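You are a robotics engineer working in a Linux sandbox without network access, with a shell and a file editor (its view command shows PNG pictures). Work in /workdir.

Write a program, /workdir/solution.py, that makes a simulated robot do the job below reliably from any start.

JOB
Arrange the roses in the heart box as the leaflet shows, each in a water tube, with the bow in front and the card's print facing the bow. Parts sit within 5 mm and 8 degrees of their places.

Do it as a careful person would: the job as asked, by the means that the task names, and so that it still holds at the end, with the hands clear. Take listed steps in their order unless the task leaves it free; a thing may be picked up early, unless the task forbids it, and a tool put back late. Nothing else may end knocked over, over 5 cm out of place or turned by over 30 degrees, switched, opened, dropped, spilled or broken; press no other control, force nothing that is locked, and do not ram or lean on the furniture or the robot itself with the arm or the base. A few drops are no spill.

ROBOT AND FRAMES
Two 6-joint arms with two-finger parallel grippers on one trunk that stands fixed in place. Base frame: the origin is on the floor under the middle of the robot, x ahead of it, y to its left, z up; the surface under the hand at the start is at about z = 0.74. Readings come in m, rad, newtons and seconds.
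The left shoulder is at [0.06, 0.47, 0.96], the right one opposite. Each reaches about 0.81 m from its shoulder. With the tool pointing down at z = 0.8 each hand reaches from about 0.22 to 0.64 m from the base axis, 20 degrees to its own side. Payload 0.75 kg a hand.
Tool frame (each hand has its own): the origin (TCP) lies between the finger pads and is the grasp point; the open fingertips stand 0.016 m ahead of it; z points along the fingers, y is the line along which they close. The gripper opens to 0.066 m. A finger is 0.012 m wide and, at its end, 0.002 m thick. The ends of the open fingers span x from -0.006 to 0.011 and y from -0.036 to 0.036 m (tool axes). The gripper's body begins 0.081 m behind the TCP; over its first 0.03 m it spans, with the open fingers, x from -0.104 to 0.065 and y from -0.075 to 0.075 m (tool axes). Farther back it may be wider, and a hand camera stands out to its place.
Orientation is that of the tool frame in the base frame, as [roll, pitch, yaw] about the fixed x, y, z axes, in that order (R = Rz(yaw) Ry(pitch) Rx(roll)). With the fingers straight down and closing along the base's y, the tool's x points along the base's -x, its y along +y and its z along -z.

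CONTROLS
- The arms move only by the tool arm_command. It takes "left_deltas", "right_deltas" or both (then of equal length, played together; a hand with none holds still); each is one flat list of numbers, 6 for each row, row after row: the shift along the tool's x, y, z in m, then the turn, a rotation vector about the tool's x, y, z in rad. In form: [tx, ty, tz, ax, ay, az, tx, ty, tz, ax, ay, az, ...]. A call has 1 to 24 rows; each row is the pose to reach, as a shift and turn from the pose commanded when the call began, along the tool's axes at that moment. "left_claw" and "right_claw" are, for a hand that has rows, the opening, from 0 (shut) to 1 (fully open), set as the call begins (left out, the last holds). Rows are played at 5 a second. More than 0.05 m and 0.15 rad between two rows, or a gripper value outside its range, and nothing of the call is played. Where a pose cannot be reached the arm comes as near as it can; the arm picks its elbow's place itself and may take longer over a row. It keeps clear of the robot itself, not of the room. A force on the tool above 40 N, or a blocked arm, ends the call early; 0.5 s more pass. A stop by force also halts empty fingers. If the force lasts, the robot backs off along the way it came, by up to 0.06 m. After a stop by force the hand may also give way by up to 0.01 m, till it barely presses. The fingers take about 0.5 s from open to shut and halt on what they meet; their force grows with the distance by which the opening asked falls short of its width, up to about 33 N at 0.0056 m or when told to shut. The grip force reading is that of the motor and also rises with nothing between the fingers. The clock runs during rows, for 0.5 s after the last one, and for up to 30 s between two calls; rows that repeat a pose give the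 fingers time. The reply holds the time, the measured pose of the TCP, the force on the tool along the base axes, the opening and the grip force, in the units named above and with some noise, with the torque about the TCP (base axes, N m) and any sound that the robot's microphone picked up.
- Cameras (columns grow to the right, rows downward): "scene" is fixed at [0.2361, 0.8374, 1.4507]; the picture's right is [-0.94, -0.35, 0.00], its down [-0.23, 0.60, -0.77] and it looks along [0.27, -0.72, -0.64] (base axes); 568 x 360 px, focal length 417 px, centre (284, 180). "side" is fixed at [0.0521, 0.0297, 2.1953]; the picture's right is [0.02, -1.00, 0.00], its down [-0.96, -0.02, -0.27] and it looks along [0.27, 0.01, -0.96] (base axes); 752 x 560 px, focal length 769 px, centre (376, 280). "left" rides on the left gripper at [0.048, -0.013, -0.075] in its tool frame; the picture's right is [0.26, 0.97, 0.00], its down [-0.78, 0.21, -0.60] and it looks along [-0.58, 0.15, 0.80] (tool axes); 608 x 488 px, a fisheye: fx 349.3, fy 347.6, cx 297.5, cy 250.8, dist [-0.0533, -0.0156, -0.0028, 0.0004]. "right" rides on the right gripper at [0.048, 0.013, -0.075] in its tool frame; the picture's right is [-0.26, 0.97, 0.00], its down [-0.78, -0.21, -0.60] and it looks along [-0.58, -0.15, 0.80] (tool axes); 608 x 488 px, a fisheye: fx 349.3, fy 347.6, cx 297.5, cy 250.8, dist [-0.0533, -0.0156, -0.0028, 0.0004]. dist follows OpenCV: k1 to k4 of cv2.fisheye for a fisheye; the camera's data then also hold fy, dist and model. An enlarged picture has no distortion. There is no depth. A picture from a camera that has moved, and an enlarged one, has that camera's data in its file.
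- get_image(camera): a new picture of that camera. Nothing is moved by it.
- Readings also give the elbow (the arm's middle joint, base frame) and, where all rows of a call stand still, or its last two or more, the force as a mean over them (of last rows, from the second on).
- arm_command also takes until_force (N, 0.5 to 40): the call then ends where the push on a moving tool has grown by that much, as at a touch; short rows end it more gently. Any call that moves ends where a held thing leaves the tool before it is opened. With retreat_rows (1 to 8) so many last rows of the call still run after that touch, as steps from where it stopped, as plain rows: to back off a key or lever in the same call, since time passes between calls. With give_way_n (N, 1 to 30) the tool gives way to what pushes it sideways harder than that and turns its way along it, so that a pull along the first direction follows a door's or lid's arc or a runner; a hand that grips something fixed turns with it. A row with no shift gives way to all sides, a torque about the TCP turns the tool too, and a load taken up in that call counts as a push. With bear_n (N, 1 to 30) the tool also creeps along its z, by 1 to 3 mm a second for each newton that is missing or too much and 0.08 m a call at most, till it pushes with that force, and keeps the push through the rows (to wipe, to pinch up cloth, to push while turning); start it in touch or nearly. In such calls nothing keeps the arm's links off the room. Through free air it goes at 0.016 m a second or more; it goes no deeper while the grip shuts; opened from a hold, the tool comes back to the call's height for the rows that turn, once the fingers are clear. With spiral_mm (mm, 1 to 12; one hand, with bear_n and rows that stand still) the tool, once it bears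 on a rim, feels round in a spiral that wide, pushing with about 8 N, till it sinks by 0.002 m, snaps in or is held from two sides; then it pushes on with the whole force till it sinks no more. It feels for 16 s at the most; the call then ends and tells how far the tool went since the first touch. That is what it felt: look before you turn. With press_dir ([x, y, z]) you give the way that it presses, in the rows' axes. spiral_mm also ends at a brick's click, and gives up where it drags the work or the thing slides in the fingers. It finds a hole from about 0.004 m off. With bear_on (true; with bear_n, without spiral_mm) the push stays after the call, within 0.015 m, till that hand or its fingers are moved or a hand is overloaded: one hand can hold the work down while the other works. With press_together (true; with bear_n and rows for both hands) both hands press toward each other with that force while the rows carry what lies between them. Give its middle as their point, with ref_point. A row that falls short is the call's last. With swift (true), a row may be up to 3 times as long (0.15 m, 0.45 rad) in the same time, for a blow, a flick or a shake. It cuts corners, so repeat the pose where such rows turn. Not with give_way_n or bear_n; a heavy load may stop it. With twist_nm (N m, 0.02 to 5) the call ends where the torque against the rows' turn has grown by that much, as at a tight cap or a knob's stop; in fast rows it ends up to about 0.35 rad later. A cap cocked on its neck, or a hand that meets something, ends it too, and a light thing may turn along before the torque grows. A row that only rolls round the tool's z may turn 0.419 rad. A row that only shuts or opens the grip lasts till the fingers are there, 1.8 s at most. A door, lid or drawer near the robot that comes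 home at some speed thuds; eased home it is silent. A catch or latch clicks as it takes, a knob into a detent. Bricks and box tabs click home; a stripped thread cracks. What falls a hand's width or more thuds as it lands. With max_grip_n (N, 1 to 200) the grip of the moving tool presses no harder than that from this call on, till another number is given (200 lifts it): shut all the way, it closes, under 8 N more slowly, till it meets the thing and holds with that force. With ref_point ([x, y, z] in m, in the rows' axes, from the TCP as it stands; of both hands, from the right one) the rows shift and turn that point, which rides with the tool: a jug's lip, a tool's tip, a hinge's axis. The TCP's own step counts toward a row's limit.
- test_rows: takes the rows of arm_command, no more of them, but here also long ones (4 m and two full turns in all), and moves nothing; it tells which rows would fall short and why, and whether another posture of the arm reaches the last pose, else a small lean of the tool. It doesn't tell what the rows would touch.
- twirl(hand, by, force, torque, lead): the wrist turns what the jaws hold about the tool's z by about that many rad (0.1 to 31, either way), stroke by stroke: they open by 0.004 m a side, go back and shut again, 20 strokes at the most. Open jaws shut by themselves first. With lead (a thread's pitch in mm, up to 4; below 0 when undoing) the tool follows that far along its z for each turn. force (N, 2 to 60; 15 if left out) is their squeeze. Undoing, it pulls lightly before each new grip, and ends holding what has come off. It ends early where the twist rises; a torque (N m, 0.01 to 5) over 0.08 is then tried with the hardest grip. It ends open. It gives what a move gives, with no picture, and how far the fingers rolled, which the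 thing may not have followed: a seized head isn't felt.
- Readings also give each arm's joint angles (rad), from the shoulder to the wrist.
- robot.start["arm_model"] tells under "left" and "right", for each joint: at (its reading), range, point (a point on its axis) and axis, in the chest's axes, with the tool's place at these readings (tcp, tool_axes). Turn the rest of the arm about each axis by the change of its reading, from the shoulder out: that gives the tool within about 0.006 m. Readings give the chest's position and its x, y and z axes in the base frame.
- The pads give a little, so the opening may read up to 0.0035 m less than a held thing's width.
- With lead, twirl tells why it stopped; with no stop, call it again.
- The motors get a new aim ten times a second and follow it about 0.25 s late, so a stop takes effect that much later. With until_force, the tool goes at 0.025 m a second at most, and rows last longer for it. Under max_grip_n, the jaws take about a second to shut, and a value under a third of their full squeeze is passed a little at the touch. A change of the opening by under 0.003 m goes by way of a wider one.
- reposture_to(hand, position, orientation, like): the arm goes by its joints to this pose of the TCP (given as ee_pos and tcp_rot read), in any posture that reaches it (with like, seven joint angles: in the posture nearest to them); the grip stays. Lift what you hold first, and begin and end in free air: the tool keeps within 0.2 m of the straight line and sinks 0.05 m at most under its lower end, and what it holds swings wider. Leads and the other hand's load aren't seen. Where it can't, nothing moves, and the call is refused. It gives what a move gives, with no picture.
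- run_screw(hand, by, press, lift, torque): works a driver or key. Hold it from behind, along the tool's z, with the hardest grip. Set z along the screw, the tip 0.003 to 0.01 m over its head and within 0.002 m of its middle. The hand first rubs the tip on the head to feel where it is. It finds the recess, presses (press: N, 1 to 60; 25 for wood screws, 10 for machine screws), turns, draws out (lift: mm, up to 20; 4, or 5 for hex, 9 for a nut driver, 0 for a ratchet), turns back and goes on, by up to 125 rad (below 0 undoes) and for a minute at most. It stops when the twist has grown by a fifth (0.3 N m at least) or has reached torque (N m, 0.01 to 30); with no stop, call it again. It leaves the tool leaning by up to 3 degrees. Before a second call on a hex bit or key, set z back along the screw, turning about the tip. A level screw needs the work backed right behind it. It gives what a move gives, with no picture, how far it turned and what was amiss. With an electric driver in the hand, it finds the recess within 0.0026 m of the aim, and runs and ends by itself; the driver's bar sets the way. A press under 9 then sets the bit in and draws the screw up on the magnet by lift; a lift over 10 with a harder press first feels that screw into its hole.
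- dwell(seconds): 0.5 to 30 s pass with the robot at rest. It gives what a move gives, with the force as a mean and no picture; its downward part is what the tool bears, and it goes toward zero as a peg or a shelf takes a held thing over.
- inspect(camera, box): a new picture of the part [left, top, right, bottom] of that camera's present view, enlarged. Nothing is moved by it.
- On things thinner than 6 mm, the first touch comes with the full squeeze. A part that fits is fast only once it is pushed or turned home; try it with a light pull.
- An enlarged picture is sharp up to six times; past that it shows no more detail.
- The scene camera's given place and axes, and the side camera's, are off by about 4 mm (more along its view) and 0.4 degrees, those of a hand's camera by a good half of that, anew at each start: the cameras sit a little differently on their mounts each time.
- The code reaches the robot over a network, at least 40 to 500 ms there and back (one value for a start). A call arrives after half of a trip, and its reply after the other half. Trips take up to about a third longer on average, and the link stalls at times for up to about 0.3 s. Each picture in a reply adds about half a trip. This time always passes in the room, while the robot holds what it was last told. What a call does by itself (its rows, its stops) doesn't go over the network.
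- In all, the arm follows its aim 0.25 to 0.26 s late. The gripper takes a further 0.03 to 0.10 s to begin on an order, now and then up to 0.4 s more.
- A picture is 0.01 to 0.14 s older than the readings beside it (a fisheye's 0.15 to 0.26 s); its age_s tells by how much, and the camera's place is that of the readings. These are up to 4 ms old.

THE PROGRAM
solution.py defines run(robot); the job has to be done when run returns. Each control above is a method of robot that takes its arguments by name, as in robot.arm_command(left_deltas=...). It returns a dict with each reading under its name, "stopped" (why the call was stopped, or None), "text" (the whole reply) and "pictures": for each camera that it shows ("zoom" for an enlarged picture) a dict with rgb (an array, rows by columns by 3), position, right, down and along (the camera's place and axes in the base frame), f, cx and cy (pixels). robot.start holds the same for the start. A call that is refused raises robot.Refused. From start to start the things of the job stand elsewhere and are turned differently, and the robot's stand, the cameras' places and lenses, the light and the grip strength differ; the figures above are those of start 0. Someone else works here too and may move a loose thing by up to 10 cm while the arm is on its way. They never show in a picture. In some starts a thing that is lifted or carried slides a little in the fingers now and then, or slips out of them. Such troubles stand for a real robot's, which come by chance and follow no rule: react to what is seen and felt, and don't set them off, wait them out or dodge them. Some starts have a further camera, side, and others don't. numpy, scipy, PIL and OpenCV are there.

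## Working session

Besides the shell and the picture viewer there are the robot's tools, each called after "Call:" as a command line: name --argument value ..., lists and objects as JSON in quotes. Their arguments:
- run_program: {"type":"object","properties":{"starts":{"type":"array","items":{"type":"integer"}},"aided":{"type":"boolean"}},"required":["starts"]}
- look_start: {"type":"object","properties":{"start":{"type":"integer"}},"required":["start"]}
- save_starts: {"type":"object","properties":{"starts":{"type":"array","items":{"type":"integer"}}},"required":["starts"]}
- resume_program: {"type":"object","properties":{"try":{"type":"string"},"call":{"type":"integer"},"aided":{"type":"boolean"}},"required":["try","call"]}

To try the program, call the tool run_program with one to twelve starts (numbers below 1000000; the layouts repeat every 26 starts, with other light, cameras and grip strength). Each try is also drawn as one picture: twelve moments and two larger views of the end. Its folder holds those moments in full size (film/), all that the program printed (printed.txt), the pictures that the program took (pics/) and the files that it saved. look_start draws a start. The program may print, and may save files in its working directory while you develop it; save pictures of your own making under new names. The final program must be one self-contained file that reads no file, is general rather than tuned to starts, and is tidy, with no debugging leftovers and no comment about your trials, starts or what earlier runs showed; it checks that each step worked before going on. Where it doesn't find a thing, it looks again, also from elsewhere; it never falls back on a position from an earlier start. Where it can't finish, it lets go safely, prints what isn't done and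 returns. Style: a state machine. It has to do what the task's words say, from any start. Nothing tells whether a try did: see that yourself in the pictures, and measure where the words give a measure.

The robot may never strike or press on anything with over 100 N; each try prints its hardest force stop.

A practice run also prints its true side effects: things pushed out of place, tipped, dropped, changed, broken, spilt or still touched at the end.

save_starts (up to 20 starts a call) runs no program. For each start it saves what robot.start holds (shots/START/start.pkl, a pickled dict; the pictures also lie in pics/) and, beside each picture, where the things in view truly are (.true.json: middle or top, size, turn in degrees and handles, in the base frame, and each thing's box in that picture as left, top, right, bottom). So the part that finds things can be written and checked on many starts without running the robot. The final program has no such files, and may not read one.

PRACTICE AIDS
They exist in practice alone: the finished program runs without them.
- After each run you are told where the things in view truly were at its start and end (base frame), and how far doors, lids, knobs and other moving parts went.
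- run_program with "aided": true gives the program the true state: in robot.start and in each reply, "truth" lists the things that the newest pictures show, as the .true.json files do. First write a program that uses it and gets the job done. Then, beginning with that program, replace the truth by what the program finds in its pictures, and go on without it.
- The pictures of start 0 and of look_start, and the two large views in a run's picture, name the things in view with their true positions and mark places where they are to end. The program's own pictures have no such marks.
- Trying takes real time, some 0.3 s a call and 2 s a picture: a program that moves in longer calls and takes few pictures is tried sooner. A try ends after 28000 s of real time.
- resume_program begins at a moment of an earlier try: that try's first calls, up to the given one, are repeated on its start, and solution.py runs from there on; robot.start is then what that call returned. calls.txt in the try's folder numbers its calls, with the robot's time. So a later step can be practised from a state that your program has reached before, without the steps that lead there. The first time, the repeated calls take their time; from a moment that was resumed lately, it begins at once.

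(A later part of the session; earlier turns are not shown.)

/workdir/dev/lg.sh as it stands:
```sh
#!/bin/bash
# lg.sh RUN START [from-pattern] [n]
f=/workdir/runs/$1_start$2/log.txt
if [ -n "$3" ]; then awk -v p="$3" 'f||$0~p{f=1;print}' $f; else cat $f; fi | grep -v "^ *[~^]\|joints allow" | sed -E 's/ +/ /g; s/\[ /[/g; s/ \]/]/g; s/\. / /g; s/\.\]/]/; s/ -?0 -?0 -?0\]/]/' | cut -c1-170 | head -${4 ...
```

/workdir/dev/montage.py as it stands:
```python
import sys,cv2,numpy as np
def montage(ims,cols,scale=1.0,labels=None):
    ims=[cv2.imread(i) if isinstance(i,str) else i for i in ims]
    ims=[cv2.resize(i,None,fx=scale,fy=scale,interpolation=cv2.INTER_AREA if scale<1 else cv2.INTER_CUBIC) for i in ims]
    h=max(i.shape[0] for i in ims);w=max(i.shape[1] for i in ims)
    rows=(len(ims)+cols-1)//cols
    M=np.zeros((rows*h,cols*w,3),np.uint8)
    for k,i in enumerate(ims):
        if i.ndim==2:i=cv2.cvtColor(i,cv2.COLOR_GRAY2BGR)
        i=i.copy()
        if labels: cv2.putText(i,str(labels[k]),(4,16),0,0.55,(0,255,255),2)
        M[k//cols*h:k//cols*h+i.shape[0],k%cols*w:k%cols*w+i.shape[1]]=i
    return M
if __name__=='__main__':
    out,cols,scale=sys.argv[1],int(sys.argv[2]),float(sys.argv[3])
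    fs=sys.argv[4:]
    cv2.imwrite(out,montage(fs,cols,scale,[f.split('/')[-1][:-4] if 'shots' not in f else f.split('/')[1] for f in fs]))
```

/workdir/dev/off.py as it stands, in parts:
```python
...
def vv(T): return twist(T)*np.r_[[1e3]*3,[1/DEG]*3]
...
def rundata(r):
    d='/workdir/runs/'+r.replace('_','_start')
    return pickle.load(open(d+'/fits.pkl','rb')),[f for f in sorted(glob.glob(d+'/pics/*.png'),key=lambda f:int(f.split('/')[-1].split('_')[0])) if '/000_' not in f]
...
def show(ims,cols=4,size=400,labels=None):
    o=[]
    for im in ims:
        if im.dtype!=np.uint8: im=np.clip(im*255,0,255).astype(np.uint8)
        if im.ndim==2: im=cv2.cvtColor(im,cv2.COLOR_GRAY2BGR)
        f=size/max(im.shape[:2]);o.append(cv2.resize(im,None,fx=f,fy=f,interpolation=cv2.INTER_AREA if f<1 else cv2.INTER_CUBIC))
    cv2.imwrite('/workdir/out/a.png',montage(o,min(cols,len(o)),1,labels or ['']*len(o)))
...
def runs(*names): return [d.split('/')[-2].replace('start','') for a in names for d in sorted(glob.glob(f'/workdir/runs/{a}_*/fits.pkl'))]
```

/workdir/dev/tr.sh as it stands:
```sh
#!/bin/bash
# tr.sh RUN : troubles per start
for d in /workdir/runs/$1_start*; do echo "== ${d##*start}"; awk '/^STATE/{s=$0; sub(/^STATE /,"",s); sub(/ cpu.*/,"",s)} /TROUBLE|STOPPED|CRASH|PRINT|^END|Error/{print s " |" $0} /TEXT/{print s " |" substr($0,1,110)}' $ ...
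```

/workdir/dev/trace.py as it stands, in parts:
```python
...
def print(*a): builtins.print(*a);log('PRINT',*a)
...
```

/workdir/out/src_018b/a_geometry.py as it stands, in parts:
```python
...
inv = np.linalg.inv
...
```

Call:
run_program --starts '[212,213,214,215,216,217,218,219,220,221]'

```text
start 212: the program ran to its end; ended at 1009 s after 593 calls; force stops 0; side effects: none; picture: runs/021_start212/film.png
truly, at the start (base frame, m): heart box middle [0.545, 0.103, 0.783], turned -88.0 degrees; tube insert middle [0.547, 0.431, 0.765], turned -83.0 degrees; capped water tube middle [0.318, 0.19, 0.785], turned -90.0 degrees; short red rose middle [0.577, -0.182, 0.81], turned -83.0 degrees; capped water tube middle [0.318, 0.142, 0.785], turned -90.0 degrees; short pink rose middle [0.487, -0.114, 0.81], turned -36.0 degrees; capped water tube middle [0.319, 0.094, 0.785], turned -90.0 degrees; short pink rose middle [0.655, -0.174, 0.81], turned 11.0 degrees; capped water tube middle [0.319, 0.046, 0.785], turned -90.0 degrees; short white rose middle [0.507, -0.271, 0.81], turned 58.0 degrees; capped water tube middle [0.366, 0.191, 0.785], turned -90.0 degrees; short red rose middle [0.587, -0.262, 0.81], turned 105.0 degrees; capped water tube middle [0.366, 0.143, 0.785], turned -90.0 degrees; short red rose middle [0.498, -0.192, 0.81], turned 152.0 degrees; capped water tube middle [0.367, 0.095, 0.785], turned -90.0 degrees; short red rose middle [0.666, -0.254, 0.81], turned -161.0 degrees
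truly, at the end (base frame, m): heart box middle [0.513, 0.325, 0.783], turned -90.0 degrees; tube insert middle [0.513, 0.323, 0.769], turned -89.0 degrees; capped water tube middle [0.589, 0.284, 0.784], turned -90.0 degrees; short red rose middle [0.551, 0.245, 0.815], turned -50.0 degrees; capped water tube middle [0.589, 0.363, 0.784], turned -45.0 degrees; short pink rose middle [0.511, 0.284, 0.815], turned -18.0 degrees; capped water tube middle [0.551, 0.245, 0.784], turned -40.0 degrees; short pink rose middle [0.51, 0.362, 0.815], turned 45.0 degrees; capped water tube middle [0.55, 0.401, 0.784], turned -44.0 degrees; short white rose middle [0.55, 0.323, 0.815], turned 95.0 degrees; capped water tube middle [0.55, 0.323, 0.784], turned -135.0 degrees; short red rose middle [0.588, 0.363, 0.815], turned -176.0 degrees; capped water tube middle [0.511, 0.284, 0.784], turned -91.0 degrees; short red rose middle [0.59, 0.284, 0.815], turned 135.0 degrees; capped water tube middle [0.511, 0.362, 0.784], turned -43.0 degrees; short red rose middle [0.472, 0.322, 0.815], turned -121.0 degrees

start 213: the program ran to its end; ended at 1134 s after 643 calls; force stops 0; side effects: none; picture: runs/021_start213/film.png
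truly, at the start (base frame, m): heart box middle [0.551, 0.09, 0.783], turned -88.0 degrees; tube insert middle [0.594, 0.385, 0.765], turned -91.0 degrees; capped water tube middle [0.343, 0.156, 0.785], turned -88.0 degrees; short red rose middle [0.578, -0.181, 0.81], turned -81.0 degrees; capped water tube middle [0.344, 0.108, 0.785], turned -88.0 degrees; short pink rose middle [0.486, -0.116, 0.81], turned -34.0 degrees; capped water tube middle [0.345, 0.06, 0.785], turned -88.0 degrees; short pink rose middle [0.657, -0.169, 0.81], turned 13.0 degrees; capped water tube middle [0.347, 0.012, 0.785], turned -88.0 degrees; short white rose middle [0.513, -0.272, 0.81], turned 60.0 degrees; capped water tube middle [0.391, 0.157, 0.785], turned -88.0 degrees; short red rose middle [0.592, -0.26, 0.81], turned 107.0 degrees; capped water tube middle [0.392, 0.109, 0.785], turned -88.0 degrees; short red rose middle [0.5, -0.193, 0.81], turned 154.0 degrees; capped water tube middle [0.393, 0.061, 0.785], turned -88.0 degrees; short red rose middle [0.67, -0.248, 0.81], turned -159.0 degrees
truly, at the end (base frame, m): heart box middle [0.533, 0.371, 0.783], turned -91.0 degrees; tube insert middle [0.533, 0.369, 0.769], turned -91.0 degrees; capped water tube middle [0.608, 0.329, 0.784], turned -46.0 degrees; short red rose middle [0.568, 0.291, 0.815], turned 5.0 degrees; capped water tube middle [0.61, 0.407, 0.784], turned -43.0 degrees; short pink rose middle [0.531, 0.331, 0.815], turned 16.0 degrees; capped water tube middle [0.569, 0.291, 0.784], turned -38.0 degrees; short pink rose middle [0.531, 0.408, 0.815], turned 16.0 degrees; capped water tube middle [0.571, 0.446, 0.784], turned -46.0 degrees; short white rose middle [0.57, 0.368, 0.815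], turned 129.0 degrees; capped water tube middle [0.57, 0.368, 0.784], turned -91.0 degrees; short red rose middle [0.61, 0.407, 0.815], turned -143.0 degrees; capped water tube middle [0.531, 0.33, 0.784], turned -46.0 degrees; short red rose middle [0.608, 0.329, 0.815], turned -163.0 degrees; capped water tube middle [0.532, 0.408, 0.784], turned -44.0 degrees; short red rose middle [0.571, 0.446, 0.815], turned -86.0 degrees
Stopped, since no red rose is to be seen. Not done: rose 8 (red), the bow, the card.

start 214: the program ran to its end; ended at 993 s after 592 calls; force stops 0; side effects: none; picture: runs/021_start214/film.png
truly, at the start (base frame, m): heart box middle [0.52, 0.157, 0.783], turned -87.0 degrees; tube insert middle [0.515, 0.433, 0.765], turned 168.0 degrees; capped water tube middle [0.272, 0.209, 0.785], turned -89.0 degrees; short red rose middle [0.514, -0.134, 0.81], turned -78.0 degrees; capped water tube middle [0.273, 0.161, 0.785], turned -89.0 degrees; short pink rose middle [0.418, -0.074, 0.81], turned -31.0 degrees; capped water tube middle [0.274, 0.113, 0.785], turned -89.0 degrees; short pink rose middle [0.592, -0.117, 0.81], turned 16.0 degrees; capped water tube middle [0.275, 0.065, 0.785], turned -89.0 degrees; short white rose middle [0.454, -0.229, 0.81], turned 63.0 degrees; capped water tube middle [0.32, 0.21, 0.785], turned -89.0 degrees; short red rose middle [0.532, -0.212, 0.81], turned 110.0 degrees; capped water tube middle [0.321, 0.162, 0.785], turned -89.0 degrees; short red rose middle [0.437, -0.151, 0.81], turned 158.0 degrees; capped water tube middle [0.322, 0.114, 0.785], turned -89.0 degrees; short red rose middle [0.61, -0.196, 0.81], turned -156.0 degrees
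truly, at the end (base frame, m): heart box middle [0.476, 0.217, 0.783], turned -91.0 degrees; tube insert middle [0.476, 0.216, 0.769], turned -91.0 degrees; capped water tube middle [0.551, 0.176, 0.784], turned -91.0 degrees; short red rose middle [0.512, 0.138, 0.815], turned -82.0 degrees; capped water tube middle [0.552, 0.254, 0.784], turned 3.0 degrees; short pink rose middle [0.473, 0.177, 0.815], turned -49.0 degrees; capped water tube middle [0.512, 0.137, 0.784], turned -2.0 degrees; short pink rose middle [0.474, 0.255, 0.815], turned 17.0 degrees; capped water tube middle [0.514, 0.293, 0.784], turned -29.0 degrees; short white rose middle [0.513, 0.215, 0.815], turned 34.0 degrees; capped water tube middle [0.513, 0.216, 0.784], turned -91.0 degrees; short red rose middle [0.552, 0.254, 0.815], turned 127.0 degrees; capped water tube middle [0.473, 0.177, 0.784], turned -1.0 degrees; short red rose middle [0.551, 0.177, 0.815], turned 73.0 degrees; capped water tube middle [0.475, 0.255, 0.784], turned -41.0 degrees; short red rose middle [0.435, 0.217, 0.815], turned -121.0 degrees
Not done: rose 4 (red) is no longer seen in its place.
Not done: rose 5 (red) is no longer seen in its place.

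start 215: the program ran to its end; ended at 1119 s after 609 calls; force stops 0; side effects: none; picture: runs/021_start215/film.png
truly, at the start (base frame, m): heart box middle [0.573, 0.052, 0.783], turned -94.0 degrees; tube insert middle [0.567, 0.359, 0.765], turned 96.0 degrees; capped water tube middle [0.318, 0.097, 0.785], turned -86.0 degrees; short red rose middle [0.559, -0.247, 0.81], turned -114.0 degrees; capped water tube middle [0.321, 0.049, 0.785], turned -86.0 degrees; short pink rose middle [0.517, -0.142, 0.81], turned -67.0 degrees; capped water tube middle [0.324, 0.001, 0.785], turned -86.0 degrees; short pink rose middle [0.631, -0.28, 0.81], turned -20.0 degrees; capped water tube middle [0.327, -0.047, 0.785], turned -86.0 degrees; short white rose middle [0.454, -0.288, 0.81], turned 27.0 degrees; capped water tube middle [0.366, 0.1, 0.785], turned -86.0 degrees; short red rose middle [0.528, -0.32, 0.81], turned 74.0 degrees; capped water tube middle [0.369, 0.052, 0.785], turned -86.0 degrees; short red rose middle [0.487, -0.215, 0.81], turned 121.0 degrees; capped water tube middle [0.372, 0.004, 0.785], turned -86.0 degrees; short red rose middle [0.6, -0.354, 0.81], turned 168.0 degrees
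truly, at the end (base frame, m): heart box middle [0.525, 0.386, 0.783], turned -89.0 degrees; tube insert middle [0.524, 0.386, 0.769], turned -89.0 degrees; capped water tube middle [0.601, 0.349, 0.784], turned -43.0 degrees; short red rose middle [0.563, 0.31, 0.815], turned -135.0 degrees; capped water tube middle [0.599, 0.427, 0.784], turned -41.0 degrees; short pink rose middle [0.523, 0.347, 0.815], turned -102.0 degrees; capped water tube middle [0.563, 0.309, 0.784], turned -44.0 degrees; short pink rose middle [0.521, 0.425, 0.815], turned -38.0 degrees; capped water tube middle [0.56, 0.465, 0.784], turned -23.0 degrees; short white rose middle [0.562, 0.388, 0.815], turned 6.0 degrees; capped water tube middle [0.562, 0.387, 0.784], turned -44.0 degrees; short red rose middle [0.601, 0.349, 0.815], turned 22.0 degrees; capped water tube middle [0.523, 0.347, 0.784], turned -33.0 degrees; short red rose middle [0.6, 0.427, 0.815], turned 137.0 degrees; capped water tube middle [0.522, 0.425, 0.784], turned -44.0 degrees; short red rose middle [0.56, 0.465, 0.815], turned 160.0 degrees
Not done: rose 5 (red) is no longer seen in its place.

start 216: the program ran to its end; ended at 1001 s after 615 calls; force stops 1, the hardest at 40 N; side effects: none; picture: runs/021_start216/film.png
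truly, at the start (base frame, m): heart box middle [0.544, 0.18, 0.783], turned -90.0 degrees; tube insert middle [0.57, 0.441, 0.765], turned -80.0 degrees; capped water tube middle [0.338, 0.248, 0.785], turned -86.0 degrees; short red rose middle [0.577, -0.068, 0.81], turned -83.0 degrees; capped water tube middle [0.341, 0.2, 0.785], turned -86.0 degrees; short pink rose middle [0.487, 0.0, 0.81], turned -36.0 degrees; capped water tube middle [0.345, 0.152, 0.785], turned -86.0 degrees; short pink rose middle [0.656, -0.058, 0.81], turned 11.0 degrees; capped water tube middle [0.348, 0.104, 0.785], turned -86.0 degrees; short white rose middle [0.508, -0.157, 0.81], turned 58.0 degrees; capped water tube middle [0.386, 0.252, 0.785], turned -86.0 degrees; short red rose middle [0.588, -0.147, 0.81], turned 105.0 degrees; capped water tube middle [0.389, 0.204, 0.785], turned -86.0 degrees; short red rose middle [0.498, -0.078, 0.81], turned 152.0 degrees; capped water tube middle [0.393, 0.156, 0.785], turned -86.0 degrees; short red rose middle [0.667, -0.138, 0.81], turned -161.0 degrees
truly, at the end (base frame, m): heart box middle [0.543, 0.436, 0.783], turned -89.0 degrees; tube insert middle [0.546, 0.436, 0.769], turned -90.0 degrees; capped water tube middle [0.622, 0.397, 0.784], turned -90.0 degrees; short red rose middle [0.582, 0.358, 0.815], turned -153.0 degrees; capped water tube middle [0.621, 0.475, 0.784], turned -85.0 degrees; short pink rose middle [0.543, 0.397, 0.815], turned -115.0 degrees; capped water tube middle [0.583, 0.359, 0.784], turned -43.0 degrees; short pink rose middle [0.543, 0.474, 0.815], turned 38.0 degrees; capped water tube middle [0.582, 0.514, 0.784], turned -39.0 degrees; short white rose middle [0.582, 0.436,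 0.815], turned -69.0 degrees; capped water tube middle [0.582, 0.436, 0.784], turned -90.0 degrees; short red rose middle [0.621, 0.475, 0.815], turned 29.0 degrees; capped water tube middle [0.544, 0.397, 0.784], turned -44.0 degrees; short red rose middle [0.621, 0.397, 0.815], turned -30.0 degrees; capped water tube middle [0.543, 0.475, 0.784], turned -43.0 degrees; short red rose middle [0.504, 0.435, 0.815], turned -102.0 degrees

start 217: the program ran to its end; ended at 999 s after 606 calls; force stops 0; side effects: none; picture: runs/021_start217/film.png
truly, at the start (base frame, m): heart box middle [0.443, 0.026, 0.783], turned -85.0 degrees; tube insert middle [0.469, 0.308, 0.765], turned -77.0 degrees; capped water tube middle [0.223, 0.1, 0.785], turned -91.0 degrees; short red rose middle [0.48, -0.245, 0.81], turned -95.0 degrees; capped water tube middle [0.222, 0.052, 0.785], turned -91.0 degrees; short pink rose middle [0.405, -0.16, 0.81], turned -47.0 degrees; capped water tube middle [0.222, 0.004, 0.785], turned -91.0 degrees; short pink rose middle [0.559, -0.252, 0.81], turned -1.0 degrees; capped water tube middle [0.221, -0.044, 0.785], turned -91.0 degrees; short white rose middle [0.394, -0.318, 0.81], turned 46.0 degrees; capped water tube middle [0.271, 0.099, 0.785], turned -91.0 degrees; short red rose middle [0.474, -0.325, 0.81], turned 93.0 degrees; capped water tube middle [0.27, 0.051, 0.785], turned -91.0 degrees; short red rose middle [0.401, -0.239, 0.81], turned 141.0 degrees; capped water tube middle [0.27, 0.003, 0.785], turned -91.0 degrees; short red rose middle [0.553, -0.332, 0.81], turned -173.0 degrees
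truly, at the end (base frame, m): heart box middle [0.428, 0.169, 0.783], turned -90.0 degrees; tube insert middle [0.428, 0.17, 0.769], turned -89.0 degrees; capped water tube middle [0.504, 0.131, 0.784], turned -86.0 degrees; short red rose middle [0.465, 0.092, 0.815], turned -77.0 degrees; capped water tube middle [0.503, 0.21, 0.784], turned -44.0 degrees; short pink rose middle [0.426, 0.13, 0.815], turned -71.0 degrees; capped water tube middle [0.466, 0.092, 0.784], turned -2.0 degrees; short pink rose middle [0.425, 0.209, 0.815], turned -7.0 degrees; capped water tube middle [0.464, 0.248, 0.784], turned 5.0 degrees; short white rose middle [0.465, 0.17, 0.815], turned 39.0 degrees; capped water tube middle [0.465, 0.17, 0.784], turned 4.0 degrees; short red rose middle [0.504, 0.209, 0.815], turned 135.0 degrees; capped water tube middle [0.426, 0.131, 0.784], turned 3.0 degrees; short red rose middle [0.504, 0.131, 0.815], turned 82.0 degrees; capped water tube middle [0.425, 0.209, 0.784], turned -36.0 degrees; short red rose middle [0.388, 0.169, 0.815], turned -168.0 degrees
Not done: rose 5 (red) is no longer seen in its place.

start 218: the program ran to its end; ended at 998 s after 592 calls; force stops 0; side effects: none; picture: runs/021_start218/film.png
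truly, at the start (base frame, m): heart box middle [0.489, 0.072, 0.783], turned -86.0 degrees; tube insert middle [0.501, 0.4, 0.765], turned -74.0 degrees; capped water tube middle [0.266, 0.148, 0.785], turned -94.0 degrees; short red rose middle [0.526, -0.221, 0.81], turned -94.0 degrees; capped water tube middle [0.263, 0.1, 0.785], turned -94.0 degrees; short pink rose middle [0.452, -0.137, 0.81], turned -47.0 degrees; capped water tube middle [0.259, 0.052, 0.785], turned -94.0 degrees; short pink rose middle [0.605, -0.228, 0.81], turned 0.0 degrees; capped water tube middle [0.256, 0.004, 0.785], turned -94.0 degrees; short white rose middle [0.441, -0.295, 0.81], turned 47.0 degrees; capped water tube middle [0.314, 0.145, 0.785], turned -94.0 degrees; short red rose middle [0.52, -0.301, 0.81], turned 94.0 degrees; capped water tube middle [0.311, 0.097, 0.785], turned -94.0 degrees; short red rose middle [0.447, -0.215, 0.81], turned 141.0 degrees; capped water tube middle [0.307, 0.049, 0.785], turned -94.0 degrees; short red rose middle [0.599, -0.309, 0.81], turned -172.0 degrees
truly, at the end (base frame, m): heart box middle [0.457, 0.214, 0.783], turned -89.0 degrees; tube insert middle [0.456, 0.214, 0.769], turned -89.0 degrees; capped water tube middle [0.533, 0.177, 0.784], turned -133.0 degrees; short red rose middle [0.495, 0.137, 0.815], turned -76.0 degrees; capped water tube middle [0.53, 0.255, 0.784], turned -44.0 degrees; short pink rose middle [0.455, 0.175, 0.815], turned -45.0 degrees; capped water tube middle [0.495, 0.137, 0.784], turned -44.0 degrees; short pink rose middle [0.453, 0.253, 0.815], turned 20.0 degrees; capped water tube middle [0.491, 0.293, 0.784], turned -34.0 degrees; short white rose middle [0.493, 0.215, 0.815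], turned 63.0 degrees; capped water tube middle [0.493, 0.215, 0.784], turned -132.0 degrees; short red rose middle [0.531, 0.255, 0.815], turned 162.0 degrees; capped water tube middle [0.455, 0.175, 0.784], turned -42.0 degrees; short red rose middle [0.532, 0.177, 0.815], turned 104.0 degrees; capped water tube middle [0.453, 0.253, 0.784], turned -39.0 degrees; short red rose middle [0.415, 0.213, 0.815], turned -144.0 degrees
Not done: rose 5 (red) is no longer seen in its place.

start 219: the program ran to its end; ended at 1250 s after 649 calls; force stops 0; side effects: none; picture: runs/021_start219/film.png
truly, at the start (base frame, m): heart box middle [0.608, 0.071, 0.783], turned -89.0 degrees; tube insert middle [0.576, 0.368, 0.765], turned 85.0 degrees; capped water tube middle [0.361, 0.1, 0.785], turned -91.0 degrees; short red rose middle [0.6, -0.239, 0.81], turned -81.0 degrees; capped water tube middle [0.36, 0.052, 0.785], turned -91.0 degrees; short pink rose middle [0.508, -0.174, 0.81], turned -34.0 degrees; capped water tube middle [0.359, 0.004, 0.785], turned -91.0 degrees; short pink rose middle [0.678, -0.227, 0.81], turned 13.0 degrees; capped water tube middle [0.358, -0.044, 0.785], turned -91.0 degrees; short white rose middle [0.534, -0.33, 0.81], turned 60.0 degrees; capped water tube middle [0.409, 0.099, 0.785], turned -91.0 degrees; short red rose middle [0.613, -0.318, 0.81], turned 107.0 degrees; capped water tube middle [0.408, 0.051, 0.785], turned -91.0 degrees; short red rose middle [0.522, -0.251, 0.81], turned 154.0 degrees; capped water tube middle [0.407, 0.003, 0.785], turned -91.0 degrees; short red rose middle [0.692, -0.306, 0.81], turned -159.0 degrees
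truly, at the end (base frame, m): heart box middle [0.514, 0.349, 0.783], turned -89.0 degrees; tube insert middle [0.513, 0.349, 0.769], turned -89.0 degrees; capped water tube middle [0.588, 0.31, 0.784], turned -44.0 degrees; short red rose middle [0.55, 0.27, 0.815], turned -162.0 degrees; capped water tube middle [0.588, 0.389, 0.784], turned -43.0 degrees; short pink rose middle [0.511, 0.31, 0.815], turned -69.0 degrees; capped water tube middle [0.55, 0.271, 0.784], turned -40.0 degrees; short pink rose middle [0.51, 0.387, 0.815], turned -43.0 degrees; capped water tube middle [0.549, 0.427, 0.784], turned -45.0 degrees; short white rose middle [0.55, 0.349, 0.815], turned 46.0 degrees; capped water tube middle [0.55, 0.349, 0.784], turned -135.0 degrees; short red rose middle [0.588, 0.388, 0.815], turned 133.0 degrees; capped water tube middle [0.511, 0.31, 0.784], turned -45.0 degrees; short red rose middle [0.588, 0.31, 0.815], turned 89.0 degrees; capped water tube middle [0.511, 0.387, 0.784], turned -45.0 degrees; short red rose middle [0.472, 0.349, 0.815], turned -167.0 degrees

start 220: the program ran to its end; ended at 1040 s after 596 calls; force stops 0; side effects: none; picture: runs/021_start220/film.png
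truly, at the start (base frame, m): heart box middle [0.617, 0.131, 0.783], turned -97.0 degrees; tube insert middle [0.642, 0.408, 0.765], turned -87.0 degrees; capped water tube middle [0.384, 0.202, 0.785], turned -90.0 degrees; short red rose middle [0.611, -0.149, 0.81], turned -108.0 degrees; capped water tube middle [0.384, 0.154, 0.785], turned -90.0 degrees; short pink rose middle [0.558, -0.05, 0.81], turned -61.0 degrees; capped water tube middle [0.384, 0.106, 0.785], turned -90.0 degrees; short pink rose middle [0.686, -0.174, 0.81], turned -14.0 degrees; capped water tube middle [0.384, 0.058, 0.785], turned -90.0 degrees; short white rose middle [0.511, -0.201, 0.81], turned 33.0 degrees; capped water tube middle [0.432, 0.202, 0.785], turned -90.0 degrees; short red rose middle [0.587, -0.226, 0.81], turned 80.0 degrees; capped water tube middle [0.432, 0.154, 0.785], turned -90.0 degrees; short red rose middle [0.536, -0.125, 0.81], turned 127.0 degrees; capped water tube middle [0.432, 0.106, 0.785], turned -90.0 degrees; short red rose middle [0.662, -0.251, 0.81], turned 174.0 degrees
truly, at the end (base frame, m): heart box middle [0.545, 0.486, 0.783], turned -91.0 degrees; tube insert middle [0.545, 0.484, 0.769], turned -91.0 degrees; capped water tube middle [0.62, 0.444, 0.784], turned -49.0 degrees; short red rose middle [0.579, 0.406, 0.815], turned -170.0 degrees; capped water tube middle [0.622, 0.521, 0.784], turned -46.0 degrees; short pink rose middle [0.544, 0.523, 0.815], turned -140.0 degrees; capped water tube middle [0.58, 0.406, 0.784], turned -46.0 degrees; short pink rose middle [0.542, 0.445, 0.815], turned -74.0 degrees; capped water tube middle [0.584, 0.562, 0.784], turned -45.0 degrees; short white rose middle [0.582, 0.483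, 0.815], turned -25.0 degrees; capped water tube middle [0.582, 0.484, 0.784], turned -46.0 degrees; short red rose middle [0.619, 0.443, 0.815], turned -23.0 degrees; capped water tube middle [0.542, 0.446, 0.784], turned -46.0 degrees; short red rose middle [0.622, 0.521, 0.815], turned 107.0 degrees; capped water tube middle [0.544, 0.523, 0.784], turned -46.0 degrees; short red rose middle [0.504, 0.485, 0.815], turned 121.0 degrees
Not done: rose 5 (red) is no longer seen in its place.

start 221: the program ran to its end; ended at 1071 s after 634 calls; force stops 0; side effects: none; picture: runs/021_start221/film.png
truly, at the start (base frame, m): heart box middle [0.544, 0.002, 0.783], turned -98.0 degrees; tube insert middle [0.595, 0.303, 0.765], turned -82.0 degrees; capped water tube middle [0.312, 0.101, 0.785], turned -84.0 degrees; short red rose middle [0.543, -0.263, 0.81], turned -93.0 degrees; capped water tube middle [0.317, 0.053, 0.785], turned -84.0 degrees; short pink rose middle [0.467, -0.18, 0.81], turned -46.0 degrees; capped water tube middle [0.323, 0.005, 0.785], turned -84.0 degrees; short pink rose middle [0.622, -0.269, 0.81], turned 1.0 degrees; capped water tube middle [0.328, -0.043, 0.785], turned -84.0 degrees; short white rose middle [0.459, -0.338, 0.81], turned 48.0 degrees; capped water tube middle [0.36, 0.106, 0.785], turned -84.0 degrees; short red rose middle [0.539, -0.343, 0.81], turned 95.0 degrees; capped water tube middle [0.365, 0.058, 0.785], turned -84.0 degrees; short red rose middle [0.464, -0.258, 0.81], turned 142.0 degrees; capped water tube middle [0.37, 0.01, 0.785], turned -84.0 degrees; short red rose middle [0.618, -0.349, 0.81], turned -171.0 degrees
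truly, at the end (base frame, m): heart box middle [0.505, 0.335, 0.783], turned -89.0 degrees; tube insert middle [0.507, 0.333, 0.769], turned -89.0 degrees; capped water tube middle [0.583, 0.295, 0.784], turned -133.0 degrees; short red rose middle [0.544, 0.255, 0.815], turned -106.0 degrees; capped water tube middle [0.582, 0.373, 0.784], turned -44.0 degrees; short pink rose middle [0.505, 0.294, 0.815], turned -82.0 degrees; capped water tube middle [0.545, 0.255, 0.784], turned -45.0 degrees; short pink rose middle [0.504, 0.372, 0.815], turned -11.0 degrees; capped water tube middle [0.542, 0.411, 0.784], turned -15.0 degrees; short white rose middle [0.544, 0.333, 0.815], turned 32.0 degrees; capped water tube middle [0.544, 0.333, 0.784], turned -134.0 degrees; short red rose middle [0.581, 0.373, 0.815], turned 126.0 degrees; capped water tube middle [0.505, 0.293, 0.784], turned -44.0 degrees; short red rose middle [0.583, 0.294, 0.815], turned 71.0 degrees; capped water tube middle [0.504, 0.371, 0.784], turned -28.0 degrees; short red rose middle [0.465, 0.332, 0.815], turned 177.0 degrees
Not done: rose 5 (red) is no longer seen in its place.
```

```bash
cd /workdir; dev/tr.sh 021 | grep -v "|END\|no longer seen"; grep -c "NOT IN" runs/021_*/log.txt | tr '\n' ' '
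```

```text
== 212
== 213
set_part rose 7 (red) t=863 call 495 | STOPPED call 506 stopped in row 5 (left hand): the held thing left the tool; the commanded pose is now the measured one
set_part rose 7 (red) t=863 call 495 | TEXT 890.6 heard: thud
set_part rose 7 (red) t=863 call 495 | TEXT 890.6 stopped in row 5 (left hand): the held thing left the tool; the commanded pose is now the measure
set_part rose 7 (red) t=863 call 495 | TROUBLE the rose left the fingers
take_rose rose 8 (red) t=984 call 557 | TROUBLE no red rose is to be seen
take_rose rose 8 (red) t=1012 call 573 | TROUBLE no red rose is to be seen
take_rose rose 8 (red) t=1040 call 589 | TROUBLE no red rose is to be seen
take_rose rose 8 (red) t=1067 call 605 | TROUBLE no red rose is to be seen
take_rose rose 8 (red) t=1095 call 621 | TROUBLE no red rose is to be seen
give_up rose 8 (red) t=1124 call 637 |PRINT Stopped, since no red rose is to be seen. Not done: rose 8 (red), the bow, the card.
== 214
== 215
== 216
pass_rose rose 3 (pink) t=490 call 321 | STOPPED call 322 stopped in row 2 (right hand): the force on the tool passed its limit at 40 N (the readings are from after the stop); th
pass_rose rose 3 (pink) t=490 call 321 | TEXT 491.1 stops so far: 1, the hardest at 40 N
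pass_rose rose 3 (pink) t=490 call 321 | TEXT 491.1 stopped in row 2 (right hand): the force on the tool passed its limit at 40 N (the readings are f
pass_rose rose 3 (pink) t=490 call 321 | TROUBLE the right arm stopped: stopped in row 2 (right hand): the force on the tool passed its limit at 40 N (the readings are from after the stop); 
recover rose 3 (pink) t=491 call 322 | TEXT 492.5 stops so far: 1, the hardest at 40 N
recover rose 3 (pink) t=491 call 322 | TEXT 493.3 stops so far: 1, the hardest at 40 N
recover rose 3 (pink) t=491 call 322 | TEXT 494.6 stops so far: 1, the hardest at 40 N
recover rose 3 (pink) t=491 call 322 | TEXT 496.8 stops so far: 1, the hardest at 40 N
recover rose 3 (pink) t=491 call 322 | TEXT 497.6 stops so far: 1, the hardest at 40 N
recover rose 3 (pink) t=491 call 322 | TEXT 500.9 stops so far: 1, the hardest at 40 N
pass_rose rose 3 (pink) t=501 call 329 | TEXT 503.3 stops so far: 1, the hardest at 40 N
pass_rose rose 3 (pink) t=501 call 329 | TEXT 506.9 stops so far: 1, the hardest at 40 N
pass_rose rose 3 (pink) t=501 call 329 | TEXT 510.9 stops so far: 1, the hardest at 40 N
pass_rose rose 3 (pink) t=501 call 329 | TEXT 512.9 stops so far: 1, the hardest at 40 N
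== 217
== 218
== 219
take_insert the insert t=86 call 54 | STOPPED call 68 stopped in row 6 (left hand): the held thing left the tool; the commanded pose is now the measured one
take_insert the insert t=86 call 54 | TEXT 114.4 stopped in row 6 (left hand): the held thing left the tool; the commanded pose is now the measure
take_insert the insert t=86 call 54 | TROUBLE the insert left the fingers
== 220
== 221
runs/021_start212/log.txt:0 runs/021_start213/log.txt:0 runs/021_start214/log.txt:1 runs/021_start215/log.txt:0 runs/021_start216/log.txt:0 runs/021_start217/log.txt:0 runs/021_start218/log.txt:0 runs/021_start219/log.txt:1 runs/021_start220/log.txt:0 runs/021_start221/log.txt:0 
```

View /workdir/runs/021_start214/film.png

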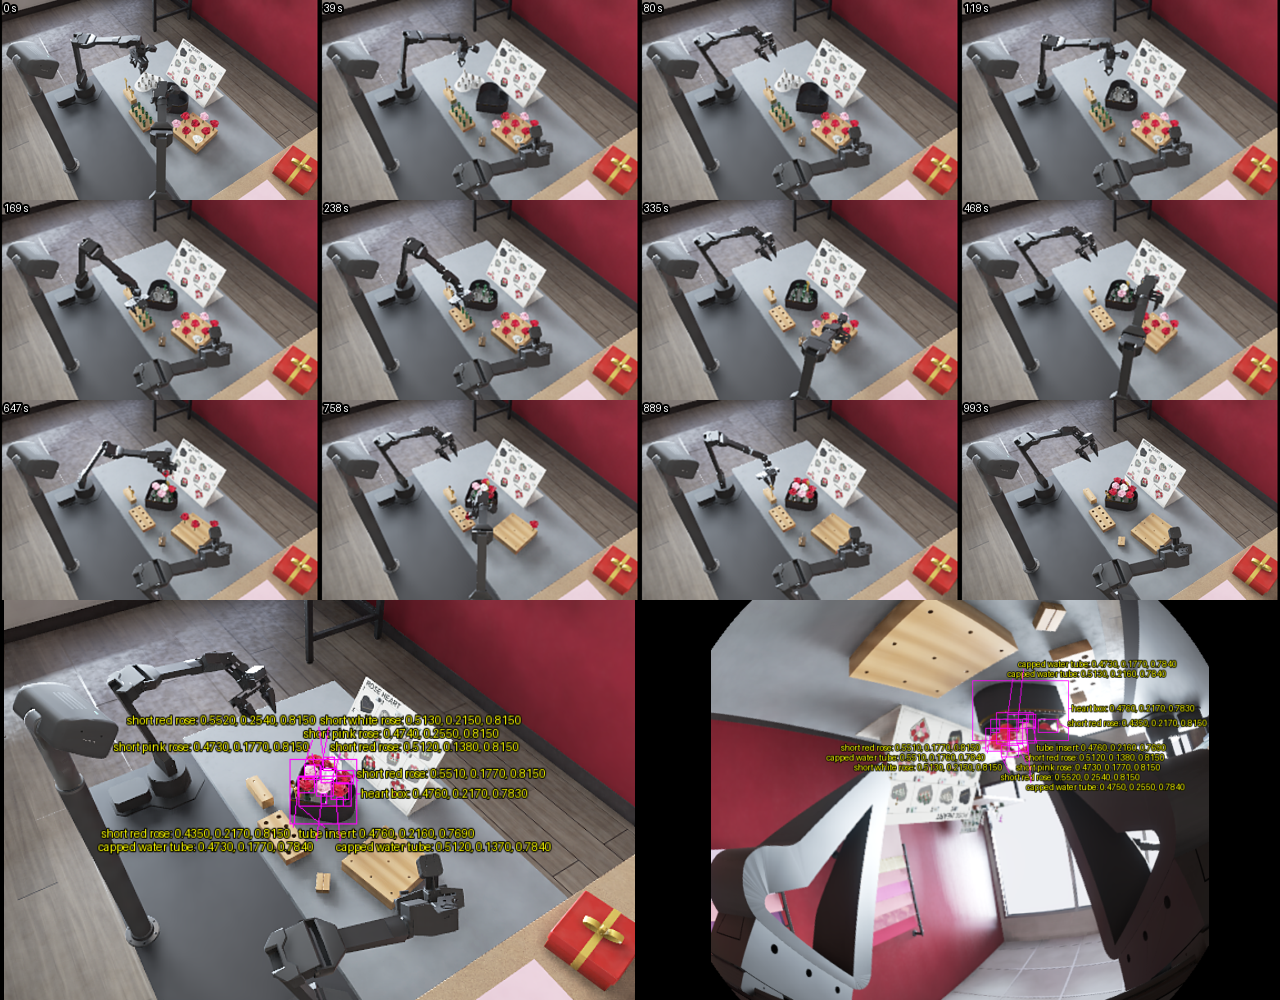

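```bash
cd /workdir; cat > dev/ends.py <<'E'
exec(open('/workdir/dev/off.py').read())
ims=[];L=[]
for r in runs(*sys.argv[1:]):
    FS,P=rundata(r);C=[F for F in FS if F['who']=='card_in_clip']
    print(r,[(vv(inv(a['pose'])@b['pose']).round(1).tolist(),'%.2f %.2f'%(a['support'],b['support'])) for a,b in zip(C[::2],C[1::2])])
    ims.append(cv2.imread(P[-1])[0:290,130:480]);L.append(r)
show(ims,5,330,L)
E
python3 dev/ends.py 021; dev/lg.sh 021 213 "take_over_rose rose 7" 24; dev/lg.sh 021 216 "take_rose rose 3" 14
```

```text
021_212 [([1.1, 0.0, 0.4, 0.0, -1.8, -1.6], '0.88 0.68')]
021_213 []
021_214 [([-0.5, -0.0, -1.0, 0.0, -2.1, -2.1], '0.89 0.73')]
021_215 [([-1.8, 0.0, -1.1, 0.0, -1.7, -2.1], '0.83 0.75')]
021_216 [([1.7, 0.0, -1.2, 0.0, -0.9, -3.0], '0.90 0.69')]
021_217 [([-1.6, 0.0, 0.6, 0.0, -3.0, -1.7], '0.87 0.58')]
021_218 [([-1.4, 0.0, 0.7, -0.0, -3.1, -1.9], '0.87 0.73')]
021_219 [([0.3, 0.0, 0.5, 0.0, -3.0, -2.3], '0.84 0.70')]
021_220 [([4.1, 0.0, -1.8, -0.0, -0.7, -3.7], '0.88 0.68'), ([1.4, 0.0, 0.6, 0.0, -2.7, -1.4], '0.82 0.74')]
021_221 [([7.2, 0.0, -1.7, 0.0, -1.5, -4.1], '0.88 0.67'), ([3.1, -0.0, -1.1, -0.0, -1.6, -2.3], '0.89 0.71'), ([-0.1, 0.0, -1.2, -0.0, -1.5, -2.1], '0.89 0.73')]
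STATE take_over_rose rose 7 (red) t=842 call 483 cpu 107 MB 272
 fit#219 find_mouth sup 0.86 n 28 [1.6 -1.3 0]
 fit#220 find_leaning sup 0.91 n 89 [-0.3 0 0 0 -0.2 -0]
 fit#221 find_mouth sup 0.94 n 36 [0.3 -0.5 0]
 settle [-0.3 0.1 0.3 -0 -0.1 -0]
 grip 45.1
 move left take_over_rose [-1.5 0.3 -2.1 0.4 0.4 -0.2] gap 45.1
STATE set_part rose 7 (red) t=863 call 495 cpu 107 MB 272
 change 0.000 pic 149
 fit#222 fit_held sup 0.50 n 168 [0 -1.1 0 -0.5 9.9 0.1]
 fit#223 find_mouth sup 0.97 n 30 [4.9 -0.4 0]
 fit#224 fit_held sup 0.80 n 162 [-0 0.2 0 1.3 -9.8 0.1]
 fit#225 find_mouth sup 1.00 n 57 [0.2 -0.5 0]
 fit#226 fit_held sup 0.68 n 162 [0 1 0 -1.1 1.8 0]
 fit#227 find_mouth sup 1.00 n 54 [-0.2 0.6 0]
 settle [0.6 -0.4 -0.1 0.2 -0.3 0]
 move left enter [2.2 -1.1 3.6 -0.2 -0.7 -0.2] gap 43.7
 fit#228 fit_held sup 0.65 n 171 [0 2.9 -0 0 -3.6 0]
 STOPPED call 506 stopped in row 5 (left hand): the held thing left the tool; the commanded pose is now the measured one
 TEXT 890.6 heard: thud
 TEXT 890.6 stopped in row 5 (left hand): the held thing left the tool; the commanded pose is now the measured one
 TROUBLE the rose left the fingers
STATE recover rose 7 (red) t=891 call 506 cpu 121 MB 272
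 move left recover [3.1 -0 16.2 -0.1 -1.9 -0.1] gap 50.8
STATE take_rose rose 3 (pink) t=472 call 313 cpu 47 MB 273
 fit#151 recognise rose rack sup 0.96 n 93 [0 -0.1 1.8 0 0 0.2]
 fit#152 recognise rose rack sup 0.96 n 93 [0 -0.1 1.7]
 move right approach [3.6 -0.4 2.3 0.4 -0.6 -0.1] gap 65.5
 fit#153 bloom pink sup 1.00 n 22 [0 0 0]
 settle [0.3 0.7 0.3 0.2 -0.1 -0.1]
 grip 45.2
 move right take_rose [-4.4 -4 -36.6 -1.6 2.7 -0.4] gap 45.6
STATE pass_rose rose 3 (pink) t=490 call 321 cpu 47 MB 273
 STOPPED call 322 stopped in row 2 (right hand): the force on the tool passed its limit at 40 N (the readings are from after the stop); th
 TEXT 491.1 stops so far: 1, the hardest at 40 N
 TEXT 491.1 stopped in row 2 (right hand): the force on the tool passed its limit at 40 N (the readings are from after the stop); the commanded pose is now the measured o
 TROUBLE the right arm stopped: stopped in row 2 (right hand): the force on the tool passed its limit at 40 N (the readings are from after the stop); the commanded pose i
STATE recover rose 3 (pink) t=491 call 322 cpu 47 MB 273
```

View /workdir/out/a.png

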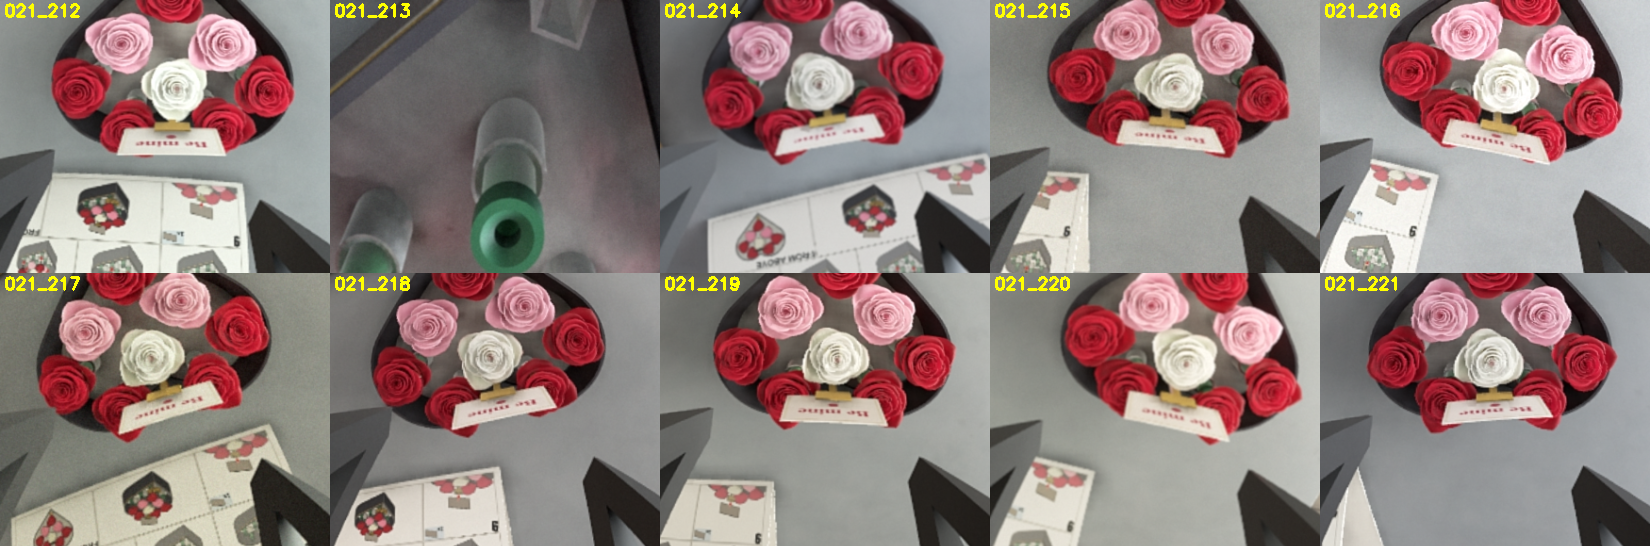

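```bash
cd /workdir; python3 dev/fits.py 021_213:222,224,226,228 021_216:153 021_216:140 -w -s 400 -c 4
```

```text
(no output)
```

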